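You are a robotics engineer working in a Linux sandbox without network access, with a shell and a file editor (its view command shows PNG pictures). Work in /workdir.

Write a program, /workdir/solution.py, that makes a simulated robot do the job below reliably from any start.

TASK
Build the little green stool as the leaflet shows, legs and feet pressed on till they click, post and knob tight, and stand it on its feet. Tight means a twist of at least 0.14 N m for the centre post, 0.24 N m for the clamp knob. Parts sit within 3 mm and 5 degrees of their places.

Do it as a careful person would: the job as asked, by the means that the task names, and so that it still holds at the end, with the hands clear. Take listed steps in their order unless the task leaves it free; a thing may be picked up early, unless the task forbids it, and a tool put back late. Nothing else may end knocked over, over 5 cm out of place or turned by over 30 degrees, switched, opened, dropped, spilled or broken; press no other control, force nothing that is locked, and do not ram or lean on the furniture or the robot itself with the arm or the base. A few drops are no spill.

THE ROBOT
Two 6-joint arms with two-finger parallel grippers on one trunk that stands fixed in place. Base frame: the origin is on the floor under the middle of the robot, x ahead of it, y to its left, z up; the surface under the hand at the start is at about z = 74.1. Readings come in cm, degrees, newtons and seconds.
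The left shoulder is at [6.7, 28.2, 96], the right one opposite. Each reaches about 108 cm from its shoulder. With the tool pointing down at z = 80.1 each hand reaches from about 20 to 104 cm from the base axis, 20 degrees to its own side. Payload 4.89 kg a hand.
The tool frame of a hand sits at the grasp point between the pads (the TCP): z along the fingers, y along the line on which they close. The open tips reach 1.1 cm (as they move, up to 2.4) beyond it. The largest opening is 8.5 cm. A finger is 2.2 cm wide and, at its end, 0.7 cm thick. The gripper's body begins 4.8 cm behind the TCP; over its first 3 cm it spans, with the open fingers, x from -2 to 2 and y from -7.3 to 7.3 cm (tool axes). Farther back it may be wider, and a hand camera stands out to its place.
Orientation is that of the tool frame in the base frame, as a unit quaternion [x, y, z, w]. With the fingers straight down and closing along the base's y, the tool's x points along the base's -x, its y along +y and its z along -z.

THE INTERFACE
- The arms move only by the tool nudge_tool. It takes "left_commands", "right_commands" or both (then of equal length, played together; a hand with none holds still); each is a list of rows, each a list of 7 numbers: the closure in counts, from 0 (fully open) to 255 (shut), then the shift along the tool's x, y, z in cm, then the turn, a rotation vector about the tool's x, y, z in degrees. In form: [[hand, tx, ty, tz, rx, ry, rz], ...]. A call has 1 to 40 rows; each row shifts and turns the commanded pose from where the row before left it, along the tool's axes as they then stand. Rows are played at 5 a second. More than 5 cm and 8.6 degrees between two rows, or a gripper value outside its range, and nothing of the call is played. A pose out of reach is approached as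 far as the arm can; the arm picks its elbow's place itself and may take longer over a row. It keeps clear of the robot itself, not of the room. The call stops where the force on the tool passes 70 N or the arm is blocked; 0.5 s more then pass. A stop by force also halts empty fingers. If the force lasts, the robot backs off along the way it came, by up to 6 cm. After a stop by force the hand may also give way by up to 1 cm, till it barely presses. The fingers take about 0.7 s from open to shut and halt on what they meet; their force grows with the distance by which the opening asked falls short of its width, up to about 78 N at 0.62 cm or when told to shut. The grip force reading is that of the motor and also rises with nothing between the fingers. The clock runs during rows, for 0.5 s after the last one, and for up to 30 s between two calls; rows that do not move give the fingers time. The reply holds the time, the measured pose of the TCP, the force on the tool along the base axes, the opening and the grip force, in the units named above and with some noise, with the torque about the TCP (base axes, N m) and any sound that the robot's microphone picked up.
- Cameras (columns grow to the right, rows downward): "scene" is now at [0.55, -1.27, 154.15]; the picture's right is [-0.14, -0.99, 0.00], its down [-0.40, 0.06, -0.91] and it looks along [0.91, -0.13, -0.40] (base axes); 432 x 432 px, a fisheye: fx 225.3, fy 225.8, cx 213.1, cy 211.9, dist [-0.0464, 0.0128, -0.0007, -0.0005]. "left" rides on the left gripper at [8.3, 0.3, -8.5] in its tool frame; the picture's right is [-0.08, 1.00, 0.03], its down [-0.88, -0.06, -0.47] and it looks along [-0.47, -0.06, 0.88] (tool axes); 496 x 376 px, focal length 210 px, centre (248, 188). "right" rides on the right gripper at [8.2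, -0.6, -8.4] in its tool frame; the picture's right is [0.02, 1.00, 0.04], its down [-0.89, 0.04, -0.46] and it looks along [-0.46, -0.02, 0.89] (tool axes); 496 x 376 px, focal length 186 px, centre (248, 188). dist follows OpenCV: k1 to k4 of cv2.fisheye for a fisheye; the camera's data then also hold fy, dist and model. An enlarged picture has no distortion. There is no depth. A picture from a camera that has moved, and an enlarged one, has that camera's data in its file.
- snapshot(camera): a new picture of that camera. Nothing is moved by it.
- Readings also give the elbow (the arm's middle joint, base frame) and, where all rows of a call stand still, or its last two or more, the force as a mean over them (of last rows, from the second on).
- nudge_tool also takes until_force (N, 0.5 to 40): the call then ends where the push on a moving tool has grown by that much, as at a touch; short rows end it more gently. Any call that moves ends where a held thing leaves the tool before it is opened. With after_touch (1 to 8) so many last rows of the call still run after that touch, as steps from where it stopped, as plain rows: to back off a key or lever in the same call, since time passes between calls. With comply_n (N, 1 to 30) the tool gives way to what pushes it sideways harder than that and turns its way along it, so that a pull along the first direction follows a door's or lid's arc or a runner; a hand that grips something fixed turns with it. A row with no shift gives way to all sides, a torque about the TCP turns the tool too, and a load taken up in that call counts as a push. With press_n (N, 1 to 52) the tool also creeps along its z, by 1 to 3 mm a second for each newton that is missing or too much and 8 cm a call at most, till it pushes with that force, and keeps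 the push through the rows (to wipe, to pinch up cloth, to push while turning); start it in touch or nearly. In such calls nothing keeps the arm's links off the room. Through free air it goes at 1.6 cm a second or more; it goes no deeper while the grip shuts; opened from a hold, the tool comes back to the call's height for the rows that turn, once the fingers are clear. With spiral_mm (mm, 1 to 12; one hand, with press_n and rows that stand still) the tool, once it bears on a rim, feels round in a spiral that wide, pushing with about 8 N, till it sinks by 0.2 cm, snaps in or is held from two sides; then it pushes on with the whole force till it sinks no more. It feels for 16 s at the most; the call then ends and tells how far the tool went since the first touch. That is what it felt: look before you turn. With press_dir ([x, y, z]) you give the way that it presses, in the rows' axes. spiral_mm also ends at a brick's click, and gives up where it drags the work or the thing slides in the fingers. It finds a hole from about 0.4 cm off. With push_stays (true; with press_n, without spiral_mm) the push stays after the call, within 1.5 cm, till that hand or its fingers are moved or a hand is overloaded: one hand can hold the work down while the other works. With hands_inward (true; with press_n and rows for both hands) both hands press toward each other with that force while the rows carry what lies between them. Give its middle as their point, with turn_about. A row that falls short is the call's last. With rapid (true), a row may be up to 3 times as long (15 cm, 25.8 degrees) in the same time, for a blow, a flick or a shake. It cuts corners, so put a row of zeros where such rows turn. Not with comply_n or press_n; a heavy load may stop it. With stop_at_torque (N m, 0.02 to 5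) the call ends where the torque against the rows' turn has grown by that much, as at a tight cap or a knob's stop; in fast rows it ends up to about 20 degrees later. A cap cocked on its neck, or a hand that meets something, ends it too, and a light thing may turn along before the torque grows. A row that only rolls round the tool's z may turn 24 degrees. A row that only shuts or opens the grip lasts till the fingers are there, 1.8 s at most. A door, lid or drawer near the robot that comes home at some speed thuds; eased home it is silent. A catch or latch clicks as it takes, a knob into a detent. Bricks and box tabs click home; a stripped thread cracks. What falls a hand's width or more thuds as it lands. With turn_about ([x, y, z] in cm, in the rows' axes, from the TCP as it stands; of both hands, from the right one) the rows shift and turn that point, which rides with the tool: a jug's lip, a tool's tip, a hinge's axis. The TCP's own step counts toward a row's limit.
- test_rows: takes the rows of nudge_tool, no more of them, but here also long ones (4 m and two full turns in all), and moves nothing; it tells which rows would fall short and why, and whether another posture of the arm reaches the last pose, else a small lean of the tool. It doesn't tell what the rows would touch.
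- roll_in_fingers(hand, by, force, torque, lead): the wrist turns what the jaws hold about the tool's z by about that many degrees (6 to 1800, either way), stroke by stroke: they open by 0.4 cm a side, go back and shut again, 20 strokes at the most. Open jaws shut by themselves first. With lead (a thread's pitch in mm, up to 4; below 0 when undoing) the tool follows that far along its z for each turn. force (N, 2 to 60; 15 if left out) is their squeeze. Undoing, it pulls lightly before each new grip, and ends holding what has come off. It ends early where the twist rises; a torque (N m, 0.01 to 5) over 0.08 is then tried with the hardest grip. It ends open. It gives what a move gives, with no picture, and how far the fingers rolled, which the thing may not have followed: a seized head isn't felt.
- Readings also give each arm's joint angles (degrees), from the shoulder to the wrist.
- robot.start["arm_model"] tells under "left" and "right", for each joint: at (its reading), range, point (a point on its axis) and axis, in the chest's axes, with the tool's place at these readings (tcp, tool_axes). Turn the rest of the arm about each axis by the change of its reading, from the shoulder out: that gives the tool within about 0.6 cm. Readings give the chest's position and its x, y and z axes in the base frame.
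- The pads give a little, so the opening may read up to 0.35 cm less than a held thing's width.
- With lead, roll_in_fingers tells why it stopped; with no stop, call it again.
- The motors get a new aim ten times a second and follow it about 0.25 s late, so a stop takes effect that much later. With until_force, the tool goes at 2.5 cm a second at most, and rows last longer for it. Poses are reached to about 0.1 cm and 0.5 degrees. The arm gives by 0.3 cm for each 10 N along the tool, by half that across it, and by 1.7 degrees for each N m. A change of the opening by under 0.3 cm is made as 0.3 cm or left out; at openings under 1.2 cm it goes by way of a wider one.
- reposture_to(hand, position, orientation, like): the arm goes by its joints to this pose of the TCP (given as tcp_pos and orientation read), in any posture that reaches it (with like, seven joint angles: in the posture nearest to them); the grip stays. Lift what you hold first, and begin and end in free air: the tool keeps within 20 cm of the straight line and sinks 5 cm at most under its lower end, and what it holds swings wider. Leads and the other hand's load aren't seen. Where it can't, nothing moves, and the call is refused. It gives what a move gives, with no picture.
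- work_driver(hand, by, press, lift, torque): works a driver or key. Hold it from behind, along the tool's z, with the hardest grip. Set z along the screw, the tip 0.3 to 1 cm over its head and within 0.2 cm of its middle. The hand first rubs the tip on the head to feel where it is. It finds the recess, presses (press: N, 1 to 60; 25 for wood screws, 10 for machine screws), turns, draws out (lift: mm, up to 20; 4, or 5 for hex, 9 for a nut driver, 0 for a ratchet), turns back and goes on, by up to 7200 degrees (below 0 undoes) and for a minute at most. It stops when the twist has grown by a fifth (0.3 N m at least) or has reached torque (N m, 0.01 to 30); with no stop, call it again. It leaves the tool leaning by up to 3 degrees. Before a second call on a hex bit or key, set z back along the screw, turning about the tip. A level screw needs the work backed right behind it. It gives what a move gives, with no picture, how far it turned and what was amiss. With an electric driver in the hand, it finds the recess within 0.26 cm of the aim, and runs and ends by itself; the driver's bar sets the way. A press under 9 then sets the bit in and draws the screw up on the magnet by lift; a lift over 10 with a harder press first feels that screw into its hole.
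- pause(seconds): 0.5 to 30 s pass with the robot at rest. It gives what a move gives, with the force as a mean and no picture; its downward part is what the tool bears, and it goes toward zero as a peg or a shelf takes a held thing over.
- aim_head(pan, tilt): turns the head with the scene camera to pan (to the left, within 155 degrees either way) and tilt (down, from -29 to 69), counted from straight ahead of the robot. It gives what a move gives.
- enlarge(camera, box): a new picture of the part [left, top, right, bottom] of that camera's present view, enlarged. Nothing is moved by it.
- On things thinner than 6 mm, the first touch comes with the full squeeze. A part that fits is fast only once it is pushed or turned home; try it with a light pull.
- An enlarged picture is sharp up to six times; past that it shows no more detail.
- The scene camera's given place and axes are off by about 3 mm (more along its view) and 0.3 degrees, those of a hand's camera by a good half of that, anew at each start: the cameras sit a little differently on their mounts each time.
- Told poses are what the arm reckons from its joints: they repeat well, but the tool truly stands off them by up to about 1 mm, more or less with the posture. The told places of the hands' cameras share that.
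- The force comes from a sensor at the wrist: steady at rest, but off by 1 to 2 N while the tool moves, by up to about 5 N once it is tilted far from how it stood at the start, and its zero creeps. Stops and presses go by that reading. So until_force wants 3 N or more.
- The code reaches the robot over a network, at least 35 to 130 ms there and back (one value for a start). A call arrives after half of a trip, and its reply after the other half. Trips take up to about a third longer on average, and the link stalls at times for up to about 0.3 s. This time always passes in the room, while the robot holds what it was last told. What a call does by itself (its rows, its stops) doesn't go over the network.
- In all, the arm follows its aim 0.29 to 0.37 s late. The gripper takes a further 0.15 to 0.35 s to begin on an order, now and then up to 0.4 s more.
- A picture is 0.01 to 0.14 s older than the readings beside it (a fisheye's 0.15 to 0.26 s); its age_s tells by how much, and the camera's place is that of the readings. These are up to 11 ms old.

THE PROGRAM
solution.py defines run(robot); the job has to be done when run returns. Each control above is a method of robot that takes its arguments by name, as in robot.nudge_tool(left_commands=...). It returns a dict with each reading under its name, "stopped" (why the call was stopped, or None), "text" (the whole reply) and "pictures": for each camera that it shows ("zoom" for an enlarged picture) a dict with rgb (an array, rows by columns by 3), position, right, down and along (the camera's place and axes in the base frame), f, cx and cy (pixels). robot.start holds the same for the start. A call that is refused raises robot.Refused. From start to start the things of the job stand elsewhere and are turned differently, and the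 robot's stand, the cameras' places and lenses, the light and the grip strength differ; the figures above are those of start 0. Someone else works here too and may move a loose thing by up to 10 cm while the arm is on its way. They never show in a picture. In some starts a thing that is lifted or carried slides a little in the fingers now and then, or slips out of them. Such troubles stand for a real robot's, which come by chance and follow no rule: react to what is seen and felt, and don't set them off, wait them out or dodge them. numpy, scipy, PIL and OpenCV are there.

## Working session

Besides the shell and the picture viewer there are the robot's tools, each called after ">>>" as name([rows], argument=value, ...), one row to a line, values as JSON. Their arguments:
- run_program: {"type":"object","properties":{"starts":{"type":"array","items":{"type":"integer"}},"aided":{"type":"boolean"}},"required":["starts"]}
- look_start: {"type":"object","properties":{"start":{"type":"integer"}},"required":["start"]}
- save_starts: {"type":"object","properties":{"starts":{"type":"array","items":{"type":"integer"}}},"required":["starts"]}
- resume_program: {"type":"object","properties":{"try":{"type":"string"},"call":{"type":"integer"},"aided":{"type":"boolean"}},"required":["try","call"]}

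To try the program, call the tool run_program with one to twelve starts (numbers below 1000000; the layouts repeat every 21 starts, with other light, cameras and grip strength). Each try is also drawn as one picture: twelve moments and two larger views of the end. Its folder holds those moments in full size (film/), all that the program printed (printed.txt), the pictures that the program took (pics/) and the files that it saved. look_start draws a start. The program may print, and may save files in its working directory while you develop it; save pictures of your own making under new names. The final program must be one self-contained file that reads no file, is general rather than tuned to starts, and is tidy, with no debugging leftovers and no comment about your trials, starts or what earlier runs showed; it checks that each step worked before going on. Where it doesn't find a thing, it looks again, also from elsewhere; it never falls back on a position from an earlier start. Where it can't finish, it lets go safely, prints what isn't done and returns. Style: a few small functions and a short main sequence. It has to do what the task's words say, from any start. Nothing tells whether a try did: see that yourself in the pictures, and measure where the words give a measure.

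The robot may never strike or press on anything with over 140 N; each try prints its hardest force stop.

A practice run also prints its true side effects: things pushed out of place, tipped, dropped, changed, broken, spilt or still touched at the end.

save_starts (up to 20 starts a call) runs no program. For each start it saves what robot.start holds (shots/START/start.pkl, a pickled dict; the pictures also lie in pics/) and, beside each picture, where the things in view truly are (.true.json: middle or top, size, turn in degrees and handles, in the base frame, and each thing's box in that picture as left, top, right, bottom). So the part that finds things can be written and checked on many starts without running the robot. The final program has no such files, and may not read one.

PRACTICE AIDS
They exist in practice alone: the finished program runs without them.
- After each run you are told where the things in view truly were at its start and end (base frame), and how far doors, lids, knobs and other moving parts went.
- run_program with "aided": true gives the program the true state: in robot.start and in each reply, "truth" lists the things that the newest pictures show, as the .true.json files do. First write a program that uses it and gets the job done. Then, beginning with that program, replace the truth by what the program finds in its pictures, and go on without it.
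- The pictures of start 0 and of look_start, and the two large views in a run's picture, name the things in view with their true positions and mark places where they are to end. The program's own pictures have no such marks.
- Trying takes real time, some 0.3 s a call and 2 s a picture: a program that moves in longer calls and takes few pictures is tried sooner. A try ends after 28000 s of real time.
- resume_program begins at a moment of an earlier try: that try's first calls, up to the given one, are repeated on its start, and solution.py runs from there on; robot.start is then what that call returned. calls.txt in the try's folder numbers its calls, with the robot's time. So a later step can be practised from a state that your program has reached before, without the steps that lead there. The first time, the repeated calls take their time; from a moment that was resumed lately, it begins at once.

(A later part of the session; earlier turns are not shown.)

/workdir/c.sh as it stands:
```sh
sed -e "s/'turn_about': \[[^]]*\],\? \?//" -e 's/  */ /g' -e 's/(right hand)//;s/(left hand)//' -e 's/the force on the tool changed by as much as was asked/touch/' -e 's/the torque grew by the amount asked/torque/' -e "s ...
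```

View /tmp/m.png

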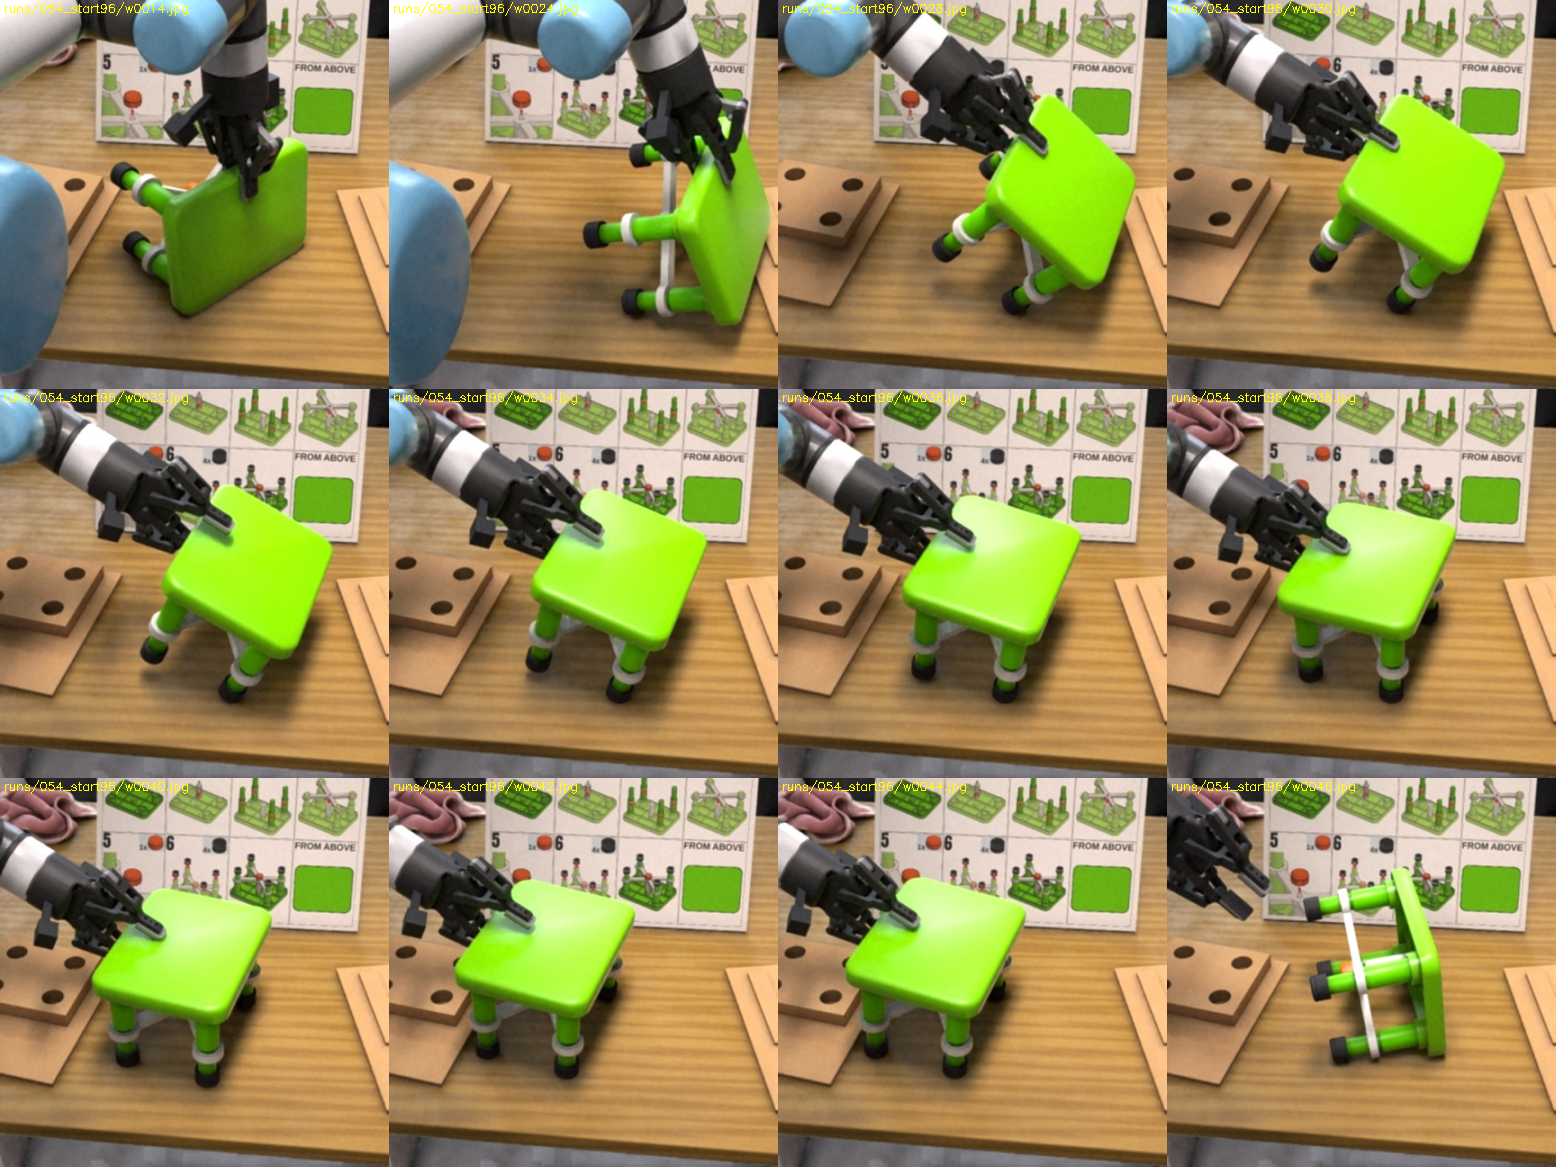

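```bash
cd /workdir && sed -n '443,486p;598,668p;743,775p' runs/053_start96/log.txt | sh c.sh 190 | grep -v "^ foot"
```

```text
== mount knob real 510
== pick real 510
GRASP left knob [84.35 14.32 75.38] [-0.1 0.01 -0.99] w5.2 held [0. 0. 2.54]
 #327 t551 R17 [47.96, -33.07, 119.96] F[-0.6, 0.2, 0.6] Mz-0.01 op5.51/0 q7=-6
 #328 t555 L16 [80.02, 15.29, 91.74] F[-0.1, 0.9, 0.0] Mz0.03 op6.52/0 q7=-90
 #330 t557 L8 [85.15, 14.32, 82.85] F[0.3, 0.8, -0.2] Mz0.04 op6.52/0 q7=-90
SEEN knob [84.08 14.47 74.02] ax[0.01 0.11 0.99] q0.90 q2 0.90 hole 0.02 -1.00
GRASP left knob [84.09 14.66 75.66] [-0.01 -0.11 -0.99] w5.2 held [-0. 0. 2.54]
 #332 t558 L3 [84.12, 15.51, 83.17] F[1.0, -0.2, -0.2] Mz0.0 op5.11/0 q7=-92
 #333 t560 L3 [84.15, 15.08, 79.29] F[0.4, -0.1, -0.6] Mz0.02 op5.11/0 q7=-92
 #334 t562 {until_force: 5} L10 [84.16, 14.67, 75.93] F[0.0, 0.0, 0.2] Mz0.02 op5.11/0 q7=-92 stopped in row 10 : touch
 #335 t564 L1 [84.12, 14.66, 76.15] F[-0.4, -0.5, 3.1] Mz0.02 op3.64/1 q7=-92
 #336 t565 L1 [84.1, 14.67, 76.17] F[-0.9, 0.2, 3.7] Mz0.02 op3.35/1 q7=-92
 #337 t567 L1 [84.03, 14.69, 76.19] F[-3.2, 0.2, 4.5] Mz0.04 op3.31/76 q7=-92
 #338 t569 L5 [84.09, 14.7, 79.93] F[1.0, 0.9, -0.7] Mz0.0 op3.31/76 q7=-92
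LOAD knob [83.95 13.97 77.4 ] ax[0.01 0.1 1. ] q0.81 held [-0.42 -0.03 3.49] [-0.02 0. -1. ]
== line_up real 527
 #341 t572 L12 [74.9, -3.47, 88.24] F[-0.2, 0.5, -0.9] Mz0.02 op3.31/75 q7=-70
LOAD knob [74.85 -3.99 85.63] ax[-0.01 -0.01 1. ] q0.88 held [-0.44 -0.03 3.52] [-0.02 0. -1. ]
 #344 t576 L18 [75.21, -4.33, 88.25] F[-0.3, 0.2, -0.2] Mz0.02 op3.31/76 q7=156
SEAT seat [74.87 -3.72 74.41] ax[-0. -0. 1.] q0.62
 #347 t578 L2 [75.21, -4.1, 87.52] F[0.1, 0.6, -0.3] Mz0.02 op3.31/76 q7=155
 #348 t579 L2 [75.2, -4.1, 87.51] F[0.1, 0.9, -0.4] Mz0.03 op3.31/76 q7=155
HOME [75.18 -4.13 85.78]
 #349 t581 {until_force: 4} L9 [75.19, -4.1, 86.75] F[0.4, 0.9, 0.6] Mz0.03 op3.31/76 q7=155 stopped in row 7 : touch
 #350 t590 {press_n: 10, stop_at_torque: 0.192} L39 [75.31, -4.08, 86.76] F[-3.6, -3.7, 12.8] Mz0.09 op3.31/76 q7=-158
 #351 t591 L4 [75.42, -3.83, 86.76] F[-0.5, 0.5, -0.1] Mz0.02 op3.31/76 q7=-158
 #352 t593 L4 [75.39, -3.83, 87.88] F[-0.5, 0.7, -0.5] Mz0.01 op3.31/76 q7=-158
 #355 t594 L4 [75.48, -3.8, 86.79] F[-0.1, 0.7, -1.0] Mz0.03 op3.31/76 q7=-158
FAST False seat [74.65 -3.54 74.38] ax[-0.02 0. 1. ] q0.65
 #356 t596 L4 [75.48, -3.8, 86.8] F[0.1, 0.7, -1.1] Mz0.03 op3.31/75 q7=-158
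 #357 t597 L2 [75.48, -3.79, 88.27] F[-0.2, 1.0, -0.6] Mz0.02 op3.31/76 q7=-158
== line_up real 576
 #358 t600 L11 [74.94, -3.2, 88.29] F[1.0, 0.2, 0.0] Mz0.03 op3.31/76 q7=-72
== set_down real 748
 #439 t746 L19 [67.46, 40.27, 78.23] F[2.8, -2.0, -1.8] Mz0.0 op3.28/76 q7=-58
 #440 t749 {until_force: 4} L17 [67.47, 40.23, 76.62] F[2.9, -2.1, -1.9] Mz0.01 op3.28/76 q7=-58 stopped in row 11 : touch
 #441 t750 L1 [67.47, 40.23, 76.62] F[2.8, -2.1, -2.3] Mz-0.01 op5.11/0 q7=-58
 #442 t752 L4 [64.68, 42.58, 80.02] F[2.7, -1.4, -2.0] Mz-0.06 op5.11/0 q7=-64
== pick real 763
GRASP left knob [69.68 38.39 76.08] [-0.53 0.44 -0.72] w5.2 held [ 0.64 -0. 1.96]
 #443 t758 L20 [73.27, 27.46, 88.39] F[-1.6, 2.3, 0.4] Mz0.11 op6.52/0 q7=-24
 #445 t760 L5 [73.66, 35.08, 81.41] F[-1.5, 2.2, 0.9] Mz0.11 op6.52/0 q7=-29
SEEN knob [67.37 40.37 74.42] ax[ 0.07 -0.1 0.99] q0.91 q2 0.94 hole -1.00 0.01
GRASP left knob [67.48 40.21 76.06] [-0.07 0.1 -0.99] w5.2 held [ 0. -0. 2.54]
 #447 t764 L15 [67.98, 39.48, 83.5] F[0.4, 0.6, -0.5] Mz0.03 op5.18/0 q7=9
 #448 t765 L3 [67.74, 39.88, 79.79] F[0.4, 1.0, -0.1] Mz0.04 op5.18/0 q7=8
 #449 t768 {until_force: 5} L10 [67.43, 40.22, 76.14] F[0.1, 1.8, 0.8] Mz0.03 op5.18/0 q7=8
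 #450 t769 L1 [67.48, 40.11, 76.26] F[-1.2, -1.4, 4.5] Mz-0.04 op3.6/2 q7=8
 #451 t770 L1 [67.5, 40.11, 76.28] F[-0.7, -1.6, 4.5] Mz-0.04 op3.31/1 q7=8
 #452 t772 L1 [67.52, 40.11, 76.29] F[-0.2, -0.7, 4.0] Mz0.02 op3.31/75 q7=8
 #453 t774 L5 [67.46, 40.21, 80.12] F[0.4, 0.1, -0.6] Mz0.0 op3.31/76 q7=8
LOAD knob [67.57 40.46 77.67] ax[ 0.07 -0.09 0.99] q0.85 held [-0.27 -0.06 3.34] [-0. 0. -1.]
== line_up real 780
 #456 t779 L21 [73.62, -2.73, 87.88] F[0.3, 1.3, 0.2] Mz0.01 op3.31/76 q7=-71
LOAD knob [73.55 -3.09 85.37] ax[ 0. -0. 1.] q0.87 held [-0.34 -0.06 3.36] [-0. 0. -1.]
 #459 t783 L18 [73.74, -3.25, 88.13] F[0.3, 1.0, -0.1] Mz0.02 op3.28/76 q7=155
SEAT seat [73.53 -2.93 74.4 ] ax[-0. -0. 1.] q0.59
 #462 t785 L2 [73.69, -3.25, 87.33] F[0.8, 0.0, -0.5] Mz0.02 op3.28/76 q7=153
 #463 t786 L2 [73.68, -3.25, 87.32] F[0.8, 0.0, -0.6] Mz0.02 op3.28/76 q7=153
HOME [73.71 -3.22 85.62]
 #464 t788 {until_force: 4} L9 [73.66, -3.25, 86.73] F[1.2, 0.3, -0.1] Mz0.02 op3.28/76 q7=153 stopped in row 6 : touch
 #465 t796 {press_n: 10, stop_at_torque: 0.192} L39 [73.85, -2.96, 86.34] F[-1.8, 3.6, 9.4] Mz0.03 op3.17/75 q7=-159
 #466 t797 L4 [73.84, -2.95, 86.35] F[-0.1, 1.3, -0.1] Mz0.0 op3.17/76 q7=-159
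 #467 t799 L4 [73.91, -2.96, 87.29] F[1.0, 0.9, -5.7] Mz0.01 op3.17/75 q7=-159
 #470 t800 L3 [73.82, -2.95, 86.53] F[1.1, 0.9, -5.6] Mz0.01 op3.17/76 q7=-159
FAST True seat [73.63 -2.95 75.42] ax[-0.01 0. 1. ] q0.61
 #471 t802 L4 [73.82, -2.95, 86.55] F[0.6, 1.2, -5.3] Mz0.0 op3.17/76 q7=-159
 #472 t803 L1 [73.82, -2.95, 86.55] F[0.0, 0.5, -1.0] Mz0.01 op5.04/0 q7=-159
 #473 t805 L4 [73.84, -2.95, 90.52] F[0.2, 0.4, -0.4] Mz-0.01 op5.04/0 q7=-159
== tighten knob real 826
 #474 t809 L19 [73.51, -2.95, 90.01] F[0.4, 0.3, -0.7] Mz0.02 op5.04/0 q7=160
 #475 t812 {until_force: 5} L10 [73.55, -2.98, 85.23] F[0.9, 0.9, 0.8] Mz0.01 op5.04/0 q7=160 stopped in row 10 : touch
PRINT Mishap: the fingers did not get round the knob.
== free_hands real 832
 #476 t814 L1 [73.55, -2.98, 85.23] F[0.8, 0.9, 0.1] Mz0.03 op6.84/0 q7=160
 #477 t815 L4 [73.52, -2.96, 91.2] F[-0.7, -0.2, -0.4] Mz-0.01 op6.84/0 q7=160
 #478 t819 L18 [48.08, 32.89, 120.17] F[0.7, 0.4, -0.1] Mz0.0 op6.84/0 q7=-6
 #481 t823 L13 [78.47, 16.16, 112.12] F[-0.9, 1.4, -0.3] Mz-0.05 op8.53/0 q7=-72 R13 [81.61, -22.17, 112.02] F[0.3, 0.4, -0.5] Mz-0.04 op8.53/0 q7=-77
SURVEY table 72.58 scale 0.986 
 seat [73.45 -3.18 74.4 ] ax[-0. -0. 1.] q0.71 
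== tighten knob real 842
 #484 t828 R13 [47.95, -33.0, 119.94] F[0.4, 0.4, 0.6] Mz0.0 op8.53/0 q7=-6
 #485 t832 L18 [73.39, -3.18, 90.01] F[0.9, 0.8, -0.1] Mz0.02 op5.11/0 q7=160
 #486 t835 {until_force: 5} L10 [73.42, -3.18, 85.22] F[0.2, 0.8, -0.4] Mz0.02 op5.11/0 q7=160 stopped in row 10 : touch
PRINT Mishap: the fingers did not get round the knob.
== free_hands real 850
== tighten knob real 913
 #528 t919 R14 [47.95, -32.83, 119.99] F[-0.5, 0.1, 0.4] Mz0.0 op8.53/0 q7=-6
 #529 t923 L18 [73.5, -2.97, 89.9] F[-0.2, 0.1, -0.6] Mz0.02 op5.11/0 q7=160
 #530 t926 {until_force: 5} L10 [73.44, -2.98, 85.21] F[-0.4, 1.0, 1.0] Mz0.03 op5.11/0 q7=160 stopped in row 10 : touch
PRINT Mishap: the fingers did not get round the knob.
== free_hands real 921
 #531 t927 L1 [73.43, -2.98, 85.21] F[-0.4, 1.1, -0.2] Mz0.02 op6.91/0 q7=160
 #532 t929 L4 [73.5, -2.98, 91.22] F[0.0, 0.7, -0.7] Mz-0.01 op6.91/0 q7=160
 #533 t933 L18 [48.17, 33.15, 120.0] F[0.1, 0.5, -0.6] Mz0.0 op6.91/0 q7=-6 R18 [48.02, -33.02, 119.98] F[-0.6, -0.1, 0.1] Mz0.0 op8.53/0 q7=-6
 #536 t936 L11 [70.1, 30.16, 112.11] F[-1.7, 1.7, -0.9] Mz-0.08 op8.53/0 q7=-82 R11 [70.02, -37.75, 112.0] F[0.1, 0.2, -0.8] Mz-0.03 op8.53/0 q7=-90
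SURVEY table 72.58 scale 0.986 
 seat [73.47 -3.05 74.41] ax[-0. -0. 1.] q0.77 
== tighten knob real 931
 #539 t941 R11 [48.01, -32.98, 120.06] F[-0.1, 0.0, 0.4] Mz0.0 op8.53/0 q7=-6
 #540 t945 L20 [73.21, -3.07, 89.91] F[0.1, 0.6, 0.1] Mz0.02 op5.11/0 q7=160
 #541 t948 {until_force: 5} L10 [73.55, -3.05, 85.19] F[-0.3, 1.1, 2.3] Mz0.02 op5.11/0 q7=160
 #542 t950 L1 [73.61, -3.06, 85.5] F[0.4, 1.3, 6.4] Mz0.0 op3.2/76 q7=160
 #543 t951 L2 [73.6, -3.07, 85.5] F[1.1, 1.5, 5.9] Mz0.03 op3.2/75 q7=160
 #544 t953 L1 [73.6, -3.06, 85.49] F[0.0, 1.0, -0.1] Mz0.0 op3.64/0 q7=160
 #545 t955 L1 [73.6, -3.06, 85.5] F[-0.3, 1.0, -0.4] Mz0.01 op3.31/0 q7=160
 #546 t956 L1 [73.6, -3.06, 85.51] F[0.1, 1.1, -0.1] Mz0.01 op3.2/76 q7=160
 #547 t959 {press_n: 16, stop_at_torque: 0.192} L39 [73.47, -3.1, 85.5] F[0.3, 0.2, 0.2] Mz-0.01 op3.2/76 q7=87 stopped in row 11 : torque
 #548 t960 {press_n: np.float64(10.0)} L5 [73.48, -3.11, 85.49] F[-1.0, 2.6, 9.5] Mz0.03 op3.2/75 q7=86
 #549 t962 {press_n: np.float64(10.823529411764707)} L5 [73.48, -3.11, 85.49] F[-2.2, 2.7, 11.3] Mz0.03 op3.2/76 q7=84
 #550 t964 {press_n: np.float64(11.647058823529411)} L5 [73.48, -3.11, 85.49] F[-2.6, 2.3, 11.7] Mz0.04 op3.2/76 q7=83
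```

```bash
cd /workdir && cat src/50_survey.py && sed -n '/^class Part/,/^def fit/p' src/40_vision.py
```

```text
# ---------------------------------------------------------------- finding things

CELL = 1 / 3
GRID = np.stack(np.meshgrid(np.arange(48, 124, CELL), np.arange(-84, 72, CELL)), axis=-1)
LYING = turn(Y, 90)
# The ways in which each kind may rest: its axes, the height of its middle over the table,
# the heights at which its colour shows, and the turns about the vertical to be tried.
RESTING = dict(
    seat=[(np.eye(3), 1.83, [1.8], range(0, 180, 6))],
    block=[(np.eye(3), 1.55, [3.1], range(-40, 41, 5))],
    brace=[(np.eye(3), h, [h + 0.3], range(0, 180, 4)) for h in (1.0, 2.2)],
    leg=[(LYING, 1.9, [1.9], range(0, 180, 9))]
    + [(np.eye(3), h, [h - 3, h, h + 3, h + 5.5], [0]) for h in (7.6, 10.3)],
    post=[(LYING, 1.7, [1.7], range(0, 180, 15)), (np.eye(3), 3.8, [2, 4, 6], [0])],
    knob=[(np.eye(3), 1.4, [1.7], [0]), (LYING, 2.1, [2.1], range(0, 180, 30))],
    foot=[(np.eye(3), 1.6, [1.9], [0]), (LYING, 2.1, [2.1], range(0, 180, 30))])
TURNED_OVER = [(turn(X, 95.5), 9.0, [4, 9, 14], range(0, 360, 7)), (turn(Y, 95.5), 11.5, [4, 11, 18], range(0, 360, 7)),
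               (turn(X, 180), 13.7, [14.5], range(0, 180, 6))]
ON_TABLE = (1.5, 1.5, 0.02, 0, 0, 5)


def ramp(value, low, high):
    return np.clip((value - low) / (high - low), 0, 1)


def likeness(colour, tint):
    """From 0 to 1, how well log colours, taken against the table's, match a part's."""
    red, green, blue = np.moveaxis(colour, -1, 0)
    if tint is WHITE:
        return np.minimum(ramp(blue - red, 0.1, 0.28), ramp(green, -0.25, 0.1))
    if tint is BLACK:
        return np.minimum(ramp(blue - red, 0.15, 0.33), ramp(-green, 0.1, 0.45))
    return ramp(colour @ tint, *((0.1, 0.6) if tint is DARK else (0.4, 0.7)))


def footprint(bodies, corner=GRID[0, 0], shape=GRID.shape[:2]):
    mask = np.zeros(shape, 'f4')
    for body in bodies:
        cv2.fillConvexPoly(mask, cv2.convexHull(np.int32((body[:, :2] - corner) / CELL * 8)), 1, shift=3)
    return mask


def template(part):
    """Counts a colour for the part inside its footprint, and against it in a band round that."""
    half = int(np.abs(np.vstack(part.bodies())[:, :2]).max() / CELL) + 6
    inside = footprint(part.bodies(), -half * CELL, (2 * half + 1,) * 2)
    band = np.abs(ndimage.distance_transform_edt(1 - inside) - 3) < 1.6
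    return (inside / inside.sum() - 0.7 * band / band.sum()).astype('f4')


def seat_doubt(seat):
    """How far off the seat may be as it rests on the table, in its own axes."""
    up = np.abs(np.round(seat.pose[2, :3]))
    return np.append(1.5 - 1.48 * up, 8 * up + 0.5 * (1 - up[2]))


def settled(seat, table):
    """The seat or stool, brought to rest on the table on the face that is nearest to being down."""
    up = np.round(seat.pose[2, :3] / np.abs(seat.pose[2, :3]).max() * 0.51)
    up = seat.pose[:3, :3] @ (up - 0.096 * Z * (up[2] == 0))
    level = seat.carried(pose(seat.centre, turn(np.cross(up, Z), angle(up, Z))) @ pose(-seat.centre))
    return level.carried(pose((table - np.vstack(level.solids())[:, 2].min()) * Z))


def stud_shows(post, views):
    """How strongly the views show a grey, ridged stud at the post's upper end."""
    line, total = post.point(np.outer(np.linspace(7.0, 8.7, 20), Z)), 0.0
    for view in views:
        aside = 0.7 * unit(np.cross(post.axis, post.middle - view.told[:3, 3]))
        pixels = view.project(np.array([line - aside, line, line + aside]))
        colour = np.log(view.sample(view.rgb, pixels) + 8)
        sign = colour @ (-1, 0, 1) + 2 * np.abs(np.gradient(colour[..., 1], axis=1))
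        shown = view.sample(view.clear * (1 - view.cover(post.bodies())), pixels).min(0)
        total += shown @ np.clip((sign[1] - sign[::2]).min(0), 0, 0.4)
    return total


def unevenness(cap, views):
    """How uneven the top of a knob or foot looks in each close view that faces it. Its closed end is plain."""
    spots = np.array([(x, y, 1) for x in range(-12, 13) for y in range(-12, 13) if np.hypot(x, y) < 12])
    found = []
    for view in views:
        pixels = view.project(cap.point(spots * (0.1, 0.1, LENGTH[cap.kind] - 0.05)))[None]
        faced = angle(view.told[:3, 3] - cap.middle, cap.axis) < 55
        if faced and np.ptp(pixels, axis=1).max() > 17 and view.sample(view.clear, pixels).min() > 0.9:
            shade = np.log(view.sample(view.rgb, pixels)[0].mean(1) + 8)
            found.append(np.std(shade - spots @ np.linalg.pinv(spots) @ shade))
    return found


def wrong_way_round(part, views):
    if part.kind in CAPS:
        return min(unevenness(part, views), default=0) > 0.2 or max(unevenness(part.reversed(), views), default=1) < 0.1
    return part.kind == 'post' and stud_shows(part.reversed(), views) > stud_shows(part, views)


def refined(part, views, reach=1.2):
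    """A loose part fitted to the views, whichever way round or up suits them."""
    kind = part.kind
    if kind in ('seat', 'leaflet', 'block'):
        return fit(part, views, seat_doubt(part), reach)
    doubt = (5, 5, 5) if kind == 'brace' else (8, 8, 0) if kind in RODS else (15, 15, 0)
    ways = [part, part.reversed()] if kind == 'leg' else [part]
    if kind in CAPS:
        others = [turn(Z, yaw) @ LYING for yaw in range(0, 180, 45)] if part.upright else [np.eye(3)]
        ways += [part.at(pose(part.middle, axes) @ pose(-Z * LENGTH[kind] / 2)) for axes in others]
    if kind == 'leg' and part.upright:  # Its lower end may be sunk in a hole.
        views = [copy.copy(view) for view in views]
        for view in views:
            view.hide([part.middle + lathe((2, -7.5), (2, -4.2))])
    best = max((fit(way, views, (1, 1, 1, *doubt), reach) for way in ways),
               key=lambda way: way.quality + 0.1 * way.upright)
    if wrong_way_round(best, views):
        return fit(best.reversed(), views, (1, 1, 1, *doubt), 0.5)
    return best


def gap(a, b):
    """The least distance between two parts' axes."""
    a, b = (p.point(np.outer(np.linspace(0.1, 0.9, 12), Z) * LENGTH[p.kind]) for p in (a, b))
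    return np.linalg.norm(a[:, None] - b, axis=2).min()


def teeters(leg, block):
    """Whether this is a leg that lies along the very edge of the block's base."""
    if (leg.kind, block.kind) != ('leg', 'block') or leg.upright:
        return False
    leg, base = leg.carried(inverse(block.pose)), block.scale * SOLID['block'][1][:, :2]
    inside = np.ptp(base, axis=0) / 2 - np.abs(leg.point(6 * Z)[:2] - base.mean(0))
    return -0.6 < inside.min() < 1.2 and abs(leg.axis[inside.argmin()]) < 0.5


class Survey:
    """Views of the table from several places, and the search in them."""

    def __init__(self, views, table, scale):
        self.views, self.table, self.scale, self.colours = views, table, scale, []
        for view in views:
            colour = np.log(view.rgb + 8)
            level, seen = (image[90:-75, 45:-75] for image in self.level(view, colour, 0))
            self.colours.append(colour - np.median(level[seen] if seen.any() else colour[0], axis=0))

    def level(self, view, image, height):
        """A view's image as a map of a plane above the table, and where the view sees that plane."""
        pixels = view.project(np.dstack([GRID, np.full(GRID.shape[:2], self.table + height)]))
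        return view.sample(image, pixels), view.sample(view.clear, pixels) > 0.99

    def agreed(self, images, heights):
        """A map of the least that the views' images show at these heights."""
        levels = [self.level(view, image, h) for view, image in zip(self.views, images) for h in heights]
        return np.min([np.where(seen, image, 2) for image, seen in levels], axis=0) % 2

    def guesses(self, kind, known=(), more=()):
        """Rough poses at which all views show the kind's colour in its shape, the best first."""
        images, found, scale = [likeness(colour, TINT[kind]) for colour in self.colours], [], self.scale
        tops = {part.kind: footprint(part.bodies() if part.kind == 'table' else part.solids()[:1]) for part in known}
        low = cv2.erode(tops.get('table', np.ones(GRID.shape[:2])), np.ones((45, 5)))
        low = low * ramp(GRID[..., 0], 122, 110) * (1 - tops.get('leaflet', 0))
        high = cv2.dilate(tops.get('block', 0) + tops.get('seat', 0 * low), np.ones((9, 9)))
        for (axes, middle, heights, yaws), (rise, allowed) in itertools.product([*RESTING[kind], *more],
                                                                                ((0, low), (2, high))):
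            if not allowed.any() or rise and middle > 7:
                continue
            shown = self.agreed(images, np.add(heights, rise))
            parts = [Part(kind, pose(axes=turn(Z, yaw) @ axes) @ pose(-Z * LENGTH[kind] / 2 * scale), scale)
                     for yaw in yaws]
            scores = np.array([cv2.filter2D(shown, -1, template(p), borderType=cv2.BORDER_CONSTANT) for p in parts])
            best = cv2.GaussianBlur(scores.max(0), (0, 0), 0.7)
            for i, j in np.argwhere((best * allowed > 0.22) & (best == ndimage.maximum_filter(best, 7))):
                part = parts[scores[:, i, j].argmax()]
                found.append((best[i, j] * min(allowed[i, j], 1),
                              part.carried(pose([*GRID[i, j], self.table + middle + rise]))))
        return sorted(found, key=lambda guess: -guess[0])

    def sweep(self, kind, near, xs, ys, yaws, rate):
        """A flat, four-sided thing: the pose at which the steps in colour across its edges rate best."""
        corners = SHAPE[kind][0]
        sides = np.roll(corners, -1, axis=0) - corners
        edge = corners + sides * np.linspace(0.04, 0.96, 20)[:, None, None]
        inward = unit(np.roll(sides, -1, axis=0))
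        pairs = np.concatenate([edge + 0.8 * inward, edge - 1.0 * inward]).reshape(-1, 3)
        places, rated = box(near[0] + np.array(xs), near[1] + np.array(ys), [self.table]), []
        for yaw in yaws:
            score = 0
            for view, colour in zip(self.views, self.colours):
                pixels = view.project(places[:, None] + pairs @ turn(Z, yaw).T)
                inner, outer = np.split(view.sample(np.dstack([colour, view.clear]), pixels), 2, axis=1)
                score += rate((inner - outer)[..., :3] * (inner[..., 3:] + outer[..., 3:] > 1.98))
            rated.append((score.max(), yaw, score.argmax()))
        _, yaw, index = max(rated)
        return Part(kind, pose(places[index], turn(Z, yaw)), 1.0)

    def surroundings(self, centre):
        """The leaflet, the table and the two cardboard inserts: the flat tray and the block with holes."""
        def lighter(steps):
            return np.clip(steps @ (-0.6, 0, 1.4), -0.1, 0.3).mean(1)

        def warmer(steps):
            return np.clip(steps @ (1.6, 0, -1.2), -0.2, 0.4).mean(1)

        def different(steps):
            steps = np.clip(steps @ np.array([(1, -1, 0), (0, 0.25, 0), (0, -0.7, 0.7)]).T, -0.05, 0.05)
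            return np.linalg.norm(steps.mean(1), axis=1) + 0.5 * np.linalg.norm(steps, axis=2).mean(1)

        leaflet = self.sweep('leaflet', centre, range(10, 30), range(-15, 16), range(-21, 22, 3), lighter)
        leaflet = refined(leaflet, self.views, 2.0)
        table = self.sweep('table', leaflet.point(-44 * X), range(-7, 8), range(-12, 13), range(-16, 17), warmer)
        self.hide([leaflet])
        block = self.find('block', 1, [table])
        side = -1 if block and block[0].middle[1] < centre[1] else 1
        tray = self.sweep('tray', table.point([20, -32 * side, 0]), range(-10, 12), range(-10, 11), range(-30, 31, 4),
                          different)
        return [leaflet, table, tray] + block

    def hide(self, parts):
        for view in self.views:
            view.hide([body for part in parts for body in part.bodies()])

    @contextlib.contextmanager
    def without(self, parts):
        """Hides these parts for a while."""
        shown = [view.clear for view in self.views]
        self.hide(parts)
        yield
        for view, clear in zip(self.views, shown):
            view.clear = clear

    def find_seat(self, last):
        """The seat with all that is fitted to it: where it was last, or else anywhere."""
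        seat = refined(last, self.views, 1.5)
        if seat.quality < 0.5:
            whole = last.due is None
            ways = [last.at(pose(guess.middle, turn(Z, yaw)) @ moved(guess.pose, -guess.middle))
                    for _, guess in self.guesses('seat', more=TURNED_OVER * whole)[:8] for yaw in (0, 180)]
            ways = [refined(way, self.views, 2.0) for way in ways if whole or way.pose[:3, 0] @ last.pose[:3, 0] > 0]
            seat = max([seat] + ways, key=lambda way: way.quality)
        if seat.quality < 0.3:
            raise Failed('the seat is not to be seen')
        return seat

    def find(self, kind, count, known, places=()):
        """Up to count things of this kind, on the table or at these places. They are hidden from the further search."""
        if not count:
            return []
        guesses = self.guesses(kind, known)[:4 * count + 5] + [(0.22, Part(kind, T, self.scale)) for T in places]
        fitted, found = [(score, refined(part, self.views)) for score, part in guesses], []
        for score, part in sorted(fitted, key=lambda pair: -pair[0] * pair[1].quality):
            if len(found) < count and all(gap(part, other) > 1.9 for other in found):
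                part = refined(part, self.views, 0.6) if found else part
                part.quality *= score
                if part.quality > 0.1:
                    found.append(part)
                    self.hide([part] * (kind != 'block'))
                    part.pose = moved(part.pose, max(self.table - np.vstack(part.solids())[:, 2].min(), 0) * Z)
        return found

    def find_loose(self, seat, fixed, held):
        """The parts that are neither fitted nor held. What else has their colour is hidden from the search."""
        found = []
        self.hide(seat.fittings())
        for kind in ('brace', 'leg', 'post', 'knob', 'foot'):
            with self.without(found + [part for part in fixed + [seat] if TINT.get(part.kind) is TINT[kind]]):
                found += self.find(kind, len(seat.vacant(kind)) - held.count(kind), fixed + [seat],
                                   [seat.place(at) for at in seat.vacant(kind) if kind == seat.due])
        return found
class Part:
    """A thing and where it is. The seat also lists the kinds and places of what is fitted to it."""

    def __init__(self, kind, T, scale, fitted=()):
        self.kind, self.pose, self.scale, self.fitted, self.quality = kind, T, scale, fitted, 0.0

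    @property
    def axis(self):
        return self.pose[:3, 2]

    @property
    def upright(self):
        return abs(self.axis[2]) > 0.75

    @property
    def middle(self):
        return self.point(Z * LENGTH[self.kind] / 2)

    @property
    def centre(self):
        """The middle of the thing together with what is fitted to it."""
        return self.point(Z * max([LENGTH[self.kind]] + [at[2] + LENGTH[kind] for kind, at in self.fitted]) / 2)

    @property
    def due(self):
        """The kind that is to be fitted next."""
        return next(filter(self.vacant, STEPS), None)

    def point(self, local):
        return placed(self.pose, self.scale * np.asarray(local))

    def place(self, at):
        return pose(self.point(at), self.pose[:3, :3])

    def vacant(self, kind):
        return [at for at in STEPS[kind] if (kind, at) not in self.fitted]

    def fittings(self):
        return [Part(kind, self.place(at), self.scale) for kind, at in self.fitted]

    def bodies(self):
        """The bodies that show in its colour."""
        legs = [part for part in self.fittings() if part.kind == 'leg']
        top = [self.point(SEAT_TOP)] if legs and self.axis[2] < 0.5 else []
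        return [part.point(body) for part in [self] + legs for body in SHAPE[part.kind]] + top

    def trim(self):
        """The bodies of other colours that are fitted to it."""
        return [body for part in self.fittings() if part.kind != 'leg' for body in part.solids()]

    def solids(self):
        return [part.point(body) for part in [self] + self.fittings() for body in SOLID[part.kind]]

    def at(self, T):
        return Part(self.kind, T, self.scale, self.fitted)

    def carried(self, T):
        return self.at(T @ self.pose)

    def reversed(self):
        return self.at(self.pose @ pose(Z * LENGTH[self.kind] * self.scale, turn(X, 180)))

    def changed(self, change):
        about = Z * LENGTH[self.kind] / 2 * self.scale
        return Part(self.kind, nudged(self.pose, change, about), self.scale + change[6], self.fitted)


def fit(part, views, doubt, reach=1.0, calibrate=False):
```

```bash
cd /workdir && sed -n '1,100p' runs/053_start96/log.txt | sh c.sh 190 | grep -v "^ foot\|^ leg"; grep -h "SURVEY table" runs/05[13]_start*/log.txt -m2 | paste - - | awk '{printf "%.2f ", $8-$3}'
```

```text
 #1 t1 {pan: 0, tilt: 42}
 #5 t4 L9 [48.05, 32.97, 119.97] F[-0.1, 0.1, -0.9] Mz0.0 op8.53/0 q7=-6 R9 [47.92, -33.02, 120.03] F[-0.4, -0.1, -0.2] Mz-0.02 op8.53/0 q7=-6
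 #8 t7 L14 [81.49, 17.02, 108.01] F[-1.9, 1.6, 0.4] Mz-0.12 op8.53/0 q7=-73 R14 [82.04, -31.03, 107.92] F[-0.1, -0.2, -0.5] Mz-0.03 op8.53/0 q7=-84
 #11 t11 R14 [48.01, -32.77, 120.07] F[-0.1, -0.2, -0.1] Mz0.0 op8.53/0 q7=-5
 #12 t15 L15 [79.12, -6.45, 95.45] F[-1.3, 0.3, -0.3] Mz0.0 op8.53/0 q7=95
 #14 t18 L11 [84.41, 2.35, 95.42] F[-0.6, 0.1, -0.5] Mz0.0 op8.53/0 q7=-52
 #16 t22 L16 [47.88, 32.94, 119.78] F[0.4, -0.2, -0.1] Mz0.0 op8.53/0 q7=-6
 #17 t26 R18 [83.41, -0.46, 95.69] F[0.0, -0.1, 0.0] Mz0.0 op8.53/0 q7=129
 #19 t27 L3 [48.08, 32.99, 120.02] F[-0.3, 0.6, -0.8] Mz-0.01 op8.53/0 q7=-6
 #20 t30 R9 [81.87, -3.91, 101.45] F[-0.2, 0.6, -0.2] Mz-0.02 op8.53/0 q7=18
 #22 t33 R10 [87.51, -10.12, 95.44] F[-0.4, 0.0, 0.3] Mz0.01 op8.53/0 q7=-97
 #24 t37 R17 [47.95, -32.95, 119.83] F[-0.2, 0.0, -0.3] Mz-0.02 op8.53/0 q7=-6
 #27 t40 L14 [82.01, 20.08, 108.1] F[-2.2, 1.7, -0.3] Mz-0.13 op8.53/0 q7=-75 R14 [82.0, -27.97, 108.0] F[-0.4, -0.4, -0.3] Mz0.02 op8.53/0 q7=-81
SURVEY table 73.57 scale 0.972 
 seat [87.53 -3.82 75.35] ax[0. 0. 1.] q0.85 
 brace [ 88.21 -34.65 75.67] ax[ 0.02 -0. 1. ] q0.52 
 post [86.55 47.74 74.85] ax[ 0.71 -0.71 -0.02] q0.56 
 knob [84.15 14.13 74.7 ] ax[ 0.1 -0.01 0.99] q0.61 
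 #30 t50 L13 [47.99, 33.07, 119.91] F[0.4, -0.1, -0.2] Mz0.0 op8.53/0 q7=-6
 #31 t53 R13 [78.83, -8.94, 81.96] F[-0.1, -0.4, -0.1] Mz0.0 op2.95/0 q7=15
 #32 t58 {until_force: 5} R20 [78.81, -9.15, 78.44] F[-0.3, 0.0, 0.6] Mz0.0 op2.95/0 q7=15 stopped in row 20 : touch
 #33 t59 R4 [78.84, -9.03, 83.34] F[0.0, 0.1, -0.6] Mz-0.01 op2.95/0 q7=15
 #34 t63 R15 [48.09, -33.08, 119.97] F[-0.1, 0.2, -0.4] Mz-0.03 op2.95/0 q7=-6
 #37 t67 L14 [81.99, 20.14, 107.98] F[-1.7, 1.8, -1.0] Mz-0.1 op8.53/0 q7=-76 R14 [82.05, -27.94, 107.95] F[0.0, -0.2, -0.9] Mz-0.02 op8.53/0 q7=-81
SURVEY table 72.58 scale 0.986 
 seat [77.81 -1.93 74.41] ax[0. 0. 1.] q0.81 
 brace [ 88.33 -35.11 74.72] ax[ 0.03 -0.01 1. ] q0.47 
 post [86.68 48.37 73.84] ax[ 0.7 -0.71 -0.01] q0.49 
 knob [84.17 14.34 73.73] ax[ 0.1 -0.01 0.99] q0.58 
== mount post real 63
GRASP right seat [69.04 -7.24 77.28] [ 0. 0. -1.] w5.8 held [-10.25 0. 4.66]
== pick real 63
GRASP right seat [69.04 -7.24 77.28] [ 0. 0. -1.] w5.8 held [-10.25 0. 4.66]
 #40 t76 L13 [47.95, 32.95, 120.04] F[0.1, -0.3, 0.0] Mz0.0 op8.53/0 q7=-6
 #41 t78 R11 [65.89, -2.08, 91.37] F[-0.2, -0.1, -0.4] Mz-0.02 op6.52/0 q7=-8
 #43 t80 R5 [68.95, -7.26, 84.69] F[0.0, -0.2, 0.0] Mz0.02 op6.52/0 q7=-13
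SEEN seat [77.92 -2.17 74.41] ax[0. 0. 1.] q0.73 q2 0.58 
GRASP right seat [69.14 -7.48 77.27] [ 0. 0. -1.] w5.8 held [-10.25 0. 4.66]
 #45 t81 R2 [69.17, -7.42, 84.82] F[-0.2, -0.3, -0.1] Mz0.01 op5.83/0 q7=-13
 #46 t83 R3 [69.18, -7.52, 80.99] F[0.1, 0.1, 0.7] Mz-0.01 op5.83/0 q7=-14
 #47 t85 {until_force: 5} R10 [69.16, -7.46, 78.0] F[0.7, -0.1, 1.6] Mz0.0 op5.83/0 q7=-13 stopped in row 10 : touch
 #48 t87 R4 [69.13, -7.45, 78.2] F[0.4, -0.3, 0.1] Mz0.01 op5.83/0 q7=-13
 #49 t88 R1 [69.13, -7.44, 78.25] F[-0.1, 0.5, 1.7] Mz0.0 op4.32/0 q7=-13
 #50 t89 R1 [69.13, -7.45, 78.17] F[0.1, -0.4, 0.0] Mz0.0 op5.83/0 q7=-13
 #51 t91 {until_force: 9} R3 [69.11, -7.44, 78.0] F[-0.3, -0.4, 1.6] Mz0.02 op5.83/0 q7=-13 stopped in row 3 : touch
 #52 t92 R1 [69.17, -7.47, 78.26] F[-1.0, -0.8, 6.3] Mz-0.03 op4.18/1 q7=-13
 #53 t94 R1 [69.13, -7.44, 78.31] F[-3.1, 0.5, 7.6] Mz-0.09 op3.92/3 q7=-13
 #54 t95 R1 [69.13, -7.44, 78.31] F[-0.3, -0.4, 6.4] Mz-0.11 op3.92/70 q7=-13
 #55 t97 R5 [69.13, -7.53, 81.9] F[-0.2, -0.4, -2.6] Mz0.0 op3.89/70 q7=-13
== set_down real 85
 #56 t99 R7 [67.13, -10.07, 80.83] F[0.2, -0.4, -2.6] Mz0.01 op3.89/70 q7=-13
 #57 t102 {until_force: 7} R17 [67.12, -10.11, 78.33] F[0.0, -0.7, -1.6] Mz-0.05 op3.89/70 q7=-13 stopped in row 16 : touch
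 #58 t104 R1 [67.12, -10.11, 78.34] F[-0.1, -0.4, 0.2] Mz0.0 op5.72/0 q7=-14
 #59 t105 R4 [67.12, -10.03, 83.32] F[-0.3, 0.3, -0.3] Mz0.0 op5.72/0 q7=-13
== pick real 93
GRASP left post [85.77 49.29 75.09] [-0. 0. -1.] w4.3 held [1.95 0. 1.24]
 #60 t109 R13 [48.16, -32.98, 120.08] F[0.0, 0.2, 0.1] Mz-0.01 op5.72/0 q7=-6
 #61 t112 L13 [81.54, 45.01, 89.03] F[-0.2, 0.6, 0.4] Mz0.01 op6.52/0 q7=-58
 #63 t114 L5 [85.8, 49.3, 82.56] F[-1.3, 0.4, -0.1] Mz0.02 op6.52/0 q7=-60
SEEN post [85.76 47.91 74.35] ax[ 0.71 -0.7 -0.05] q0.93 q2 0.95 
-0.10 -0.18 -0.27 -0.18 0.15 -0.31 -0.16 -0.19 0.01 -0.24 -0.12 0.28 0.27 -0.13 -0.14 0.11 0.24 0.06 -0.19 -0.10 0.07 -0.16 -0.27 -0.99 
```

```bash
cd /workdir && grep -n "PRINT\|== " runs/053_start85/log.txt | cut -c1-120 | head -30; awk '/== line_up/{n++} n>=1' runs/053_start85/log.txt | sh c.sh 170 | grep -v "^ foot\|^ leg" | head -75
```

```text
66:== mount post real 64
68:== pick real 64
84:== set_down real 80
89:== pick real 88
108:== hand_over real 108
126:== line_up real 129
143:== line_up real 152
159:== line_up real 169
182:PRINT Mishap: the post did not go on.
183:== free_hands real 203
202:== mount post real 215
206:== line_up real 218
230:== line_up real 256
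238:PRINT Mishap: the seat is no longer where it was seen.
239:== free_hands real 265
246:PRINT Mishap: the seat is not to be seen.
247:== free_hands real 274
254:PRINT Mishap: the seat is not to be seen.
255:== free_hands real 282
256:== set_down real 282
259:PRINT Mishap: the right hand did not get to its place.
260:== free_hands real 288
262:PRINT Mishap: the right hand did not get to its place.
263:== free_hands real 291
270:PRINT Mishap: the seat is not to be seen.
271:== free_hands real 299
278:PRINT Mishap: the seat is not to be seen.
279:== free_hands real 307
286:PRINT Mishap: the seat is not to be seen.
287:== free_hands real 315
== line_up real 129
 #85 t149 L17 [48.13, 33.03, 120.17] F[-0.2, 0.3, 1.1] Mz-0.03 op4.35/0 q7=-6
 #86 t152 R12 [73.0, -10.33, 85.26] F[-0.6, 0.5, 0.2] Mz-0.01 op2.57/68 q7=-62
LOAD post [73.1 -9.84 82.23] ax[0.02 0.07 1. ] q0.54 held [0.29 0.02 6.32] [-0.16 0. -0.99]
 #89 t155 R11 [73.74, -9.86, 85.08] F[0.3, -0.3, -1.1] Mz-0.01 op2.57/67 q7=-166
SEAT seat [72.95 -9.98 75.94] ax[0. 0. 1.] q0.71
 #92 t156 R2 [73.65, -9.97, 84.25] F[-0.8, 0.0, -0.8] Mz0.0 op2.57/67 q7=-166
 #93 t158 R2 [73.66, -9.96, 84.26] F[-0.8, 0.2, -1.1] Mz0.0 op2.57/67 q7=-166
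HOME [73.68 -9.94 82.3 ]
 #94 t159 {until_force: 5} R10 [73.65, -9.95, 83.74] F[0.3, 0.0, -0.6] Mz0.01 op2.57/67 q7=-166 stopped in row 5 : touch
 #95 t165 {press_n: 12, spiral_mm: 6} R8 [73.78, -10.05, 83.08] F[-1.4, -0.1, 0.8] Mz-0.02 op2.57/67 q7=-166 the right tool went since the first touch: [0.05, -0.11, -0.6
 #96 t167 R4 [73.79, -10.05, 83.11] F[-0.9, -0.1, 0.1] Mz-0.01 op2.57/67 q7=-166
 #97 t168 R2 [73.8, -10.05, 84.59] F[0.1, -0.4, -1.1] Mz0.0 op2.57/67 q7=-166
== line_up real 152
 #98 t171 R11 [72.84, -10.74, 85.07] F[-0.2, 0.1, 0.4] Mz-0.01 op2.57/67 q7=-63
LOAD post [72.98 -9.92 82.03] ax[0.01 0. 1. ] q0.51 held [0.27 0.03 6.33] [-0.16 0. -0.99]
 #101 t174 R11 [73.65, -9.87, 85.07] F[-0.5, 0.6, -1.0] Mz0.02 op2.57/66 q7=-166
SEAT seat [ 72.54 -10.12 75.92] ax[0. 0. 1.] q0.73
 #104 t176 R2 [73.28, -10.09, 84.18] F[-0.2, -0.5, -1.2] Mz0.0 op2.57/66 q7=-166
 #105 t177 R2 [73.28, -10.09, 84.18] F[-0.3, -0.2, -1.4] Mz0.01 op2.57/67 q7=-166
HOME [ 73.27 -10.07 82.29]
 #106 t178 {until_force: 5} R9 [73.32, -10.08, 83.72] F[0.4, 0.7, -0.2] Mz0.02 op2.57/67 q7=-166 stopped in row 5 : touch
 #107 t184 {press_n: 12, spiral_mm: 6} R8 [73.43, -9.92, 83.07] F[-0.8, 0.8, 0.0] Mz0.02 op2.57/67 q7=-166 the right tool went since the first touch: [0.11, 0.13, -0.65] 
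 #108 t185 R4 [73.44, -9.92, 83.09] F[-0.7, 0.8, -0.1] Mz0.01 op2.57/67 q7=-166
 #109 t186 R2 [73.45, -9.92, 84.5] F[-0.2, 0.1, -0.7] Mz0.01 op2.57/67 q7=-166
== line_up real 169
 #110 t190 R11 [72.5, -10.88, 85.11] F[0.4, 0.0, -0.4] Mz0.01 op2.57/67 q7=-64
LOAD post [ 72.66 -10.12 81.9 ] ax[-0.01 -0.03 1. ] q0.51 held [0.27 0.03 6.41] [-0.15 0. -0.99]
 #113 t193 R11 [73.21, -10.06, 85.09] F[0.2, 1.0, -0.4] Mz0.02 op2.57/67 q7=-166
SEAT seat [ 72.29 -10. 75.89] ax[0. 0. 1.] q0.76
 #116 t194 R2 [72.98, -9.95, 84.3] F[-0.1, 0.0, -0.4] Mz0.02 op2.57/66 q7=-166
 #117 t195 R2 [72.98, -9.95, 84.31] F[-0.1, 0.3, -0.8] Mz0.01 op2.57/66 q7=-166
HOME [72.99 -9.95 82.35]
 #118 t197 {until_force: 5} R10 [72.97, -9.94, 83.73] F[-0.4, 0.5, 0.4] Mz0.0 op2.57/66 q7=-166 stopped in row 6 : touch
 #119 t203 {press_n: 12, spiral_mm: 6} R8 [72.95, -10.03, 83.06] F[-0.9, 0.1, 0.7] Mz0.03 op2.57/66 q7=-166 the right tool went since the first touch: [-0.02, -0.08, -0.6
 #120 t213 {press_n: 10, stop_at_torque: 0.11200000000000002} R40 [72.99, -9.54, 83.08] F[2.3, 0.7, 8.4] Mz0.02 op2.57/66 q7=156
 #121 t215 R4 [72.83, -9.55, 83.05] F[0.5, -0.2, 1.6] Mz0.0 op2.57/66 q7=156
 #122 t216 R4 [72.83, -9.54, 84.11] F[-0.8, 0.2, -0.6] Mz0.0 op2.57/67 q7=156
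 #125 t218 R4 [72.79, -9.58, 83.07] F[-0.5, -0.6, -1.2] Mz0.01 op2.57/66 q7=156
FAST False seat [ 71.96 -10.41 75.86] ax[-0.01 0. 1. ] q0.71
 #126 t220 R4 [72.8, -9.58, 83.07] F[-1.2, -0.4, -1.2] Mz0.01 op2.57/67 q7=156
 #127 t221 R2 [72.84, -9.6, 84.6] F[-1.0, 0.7, -1.6] Mz0.0 op2.57/67 q7=156
PRINT Mishap: the post did not go on.
== free_hands real 203
 #128 t226 R22 [69.69, -41.09, 111.88] F[-1.4, -0.2, -2.3] Mz0.06 op2.57/67 q7=-92
 #131 t229 L11 [70.02, 27.04, 112.02] F[1.4, 0.4, 1.4] Mz0.11 op8.53/0 q7=-79 R11 [70.06, -40.85, 111.96] F[-1.1, 0.0, -0.8] Mz0.06 op2.57/67 q7=-92
SURVEY table 74.16 scale 1.000 
 seat [ 72.14 -10.23 75.89] ax[0. 0. 1.] q0.68 
 brace [ 92.83 -42.06 75.98] ax[0.06 0.08 1. ] q0.41 
 knob [ 73.61 -46.4 75.94] ax[ 0.01 -0.06 1. ] q0.72 
== mount post real 215
LOAD post [ 70.03 -41.93 108.96] ax[-0. 0.52 0.85] q0.59 held [0.16 0.02 6.48] [-0.14 0. -0.99]
== line_up real 218
 #136 t235 L11 [47.95, 33.07, 119.89] F[0.3, 0.1, 0.8] Mz0.0 op8.53/0 q7=-6
 #137 t238 R11 [72.2, -10.9, 85.32] F[-0.2, -0.2, -0.2] Mz0.0 op2.57/67 q7=-62
LOAD post [ 72.44 -10.11 82.11] ax[0. 0. 1.] q0.48 held [0.19 0.02 6.46] [-0.14 0. -0.99]
 #140 t241 R11 [72.85, -10.18, 85.15] F[-0.7, 0.0, -1.5] Mz-0.01 op2.57/67 q7=-165
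SEAT seat [ 71.98 -10.32 75.88] ax[0. 0. 1.] q0.76
 #143 t243 R2 [72.71, -10.31, 84.28] F[0.0, 0.9, -0.4] Mz0.01 op2.57/67 q7=-165
 #144 t244 R2 [72.72, -10.31, 84.29] F[0.0, 0.8, -0.2] Mz0.02 op2.57/66 q7=-165
HOME [ 72.69 -10.29 82.37]
 #145 t246 {until_force: 5} R9 [72.71, -10.31, 83.71] F[-0.4, 0.0, -0.4] Mz0.01 op2.57/66 q7=-165 stopped in row 5 : touch
 #146 t249 {press_n: 12, spiral_mm: 6} R8 [72.78, -10.27, 83.05] F[-0.4, -0.3, -0.3] Mz0.01 op2.57/67 q7=-165 the right tool went since the first touch: [0.01, 0.03, -0.6
 #147 t259 {press_n: 10, stop_at_torque: 0.11200000000000002} R40 [72.65, -9.73, 83.05] F[0.3, 0.7, 9.8] Mz0.03 op2.57/67 q7=157
 #148 t261 R4 [72.57, -9.82, 83.05] F[-1.2, 1.3, -0.4] Mz0.01 op2.57/67 q7=157
 #149 t262 R4 [72.56, -9.82, 84.21] F[0.0, -0.2, -1.5] Mz-0.03 op2.57/50 q7=157
 #152 t264 R4 [72.58, -9.82, 84.21] F[-5.5, -2.5, 20.8] Mz-0.04 op2.57/68 q7=157
FAST False seat [ 71.75 -10.48 75.85] ax[-0. 0.01 1. ] q0.72
 #153 t266 R4 [72.57, -9.82, 84.21] F[-0.8, -0.3, 1.5] Mz-0.04 op2.57/68 q7=157
 #154 t267 R2 [72.56, -9.84, 85.55] F[0.2, 0.6, -2.1] Mz-0.01 op2.57/68 q7=157
== line_up real 256
 #155 t271 R16 [71.86, -10.97, 85.14] F[0.2, 0.1, -1.9] Mz0.01 op2.57/68 q7=-62
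LOAD post [72.15 -9.83 80.53] ax[-0.01 0. 1. ] q0.75 held [-0.06 -0.01 8. ] [-0.14 0.01 -0.99]
 #158 t274 R11 [73.12, -10.27, 86.61] F[0.1, 0.9, -1.4] Mz0.03 op2.57/68 q7=-165
PRINT Mishap: the seat is no longer where it was seen.
```

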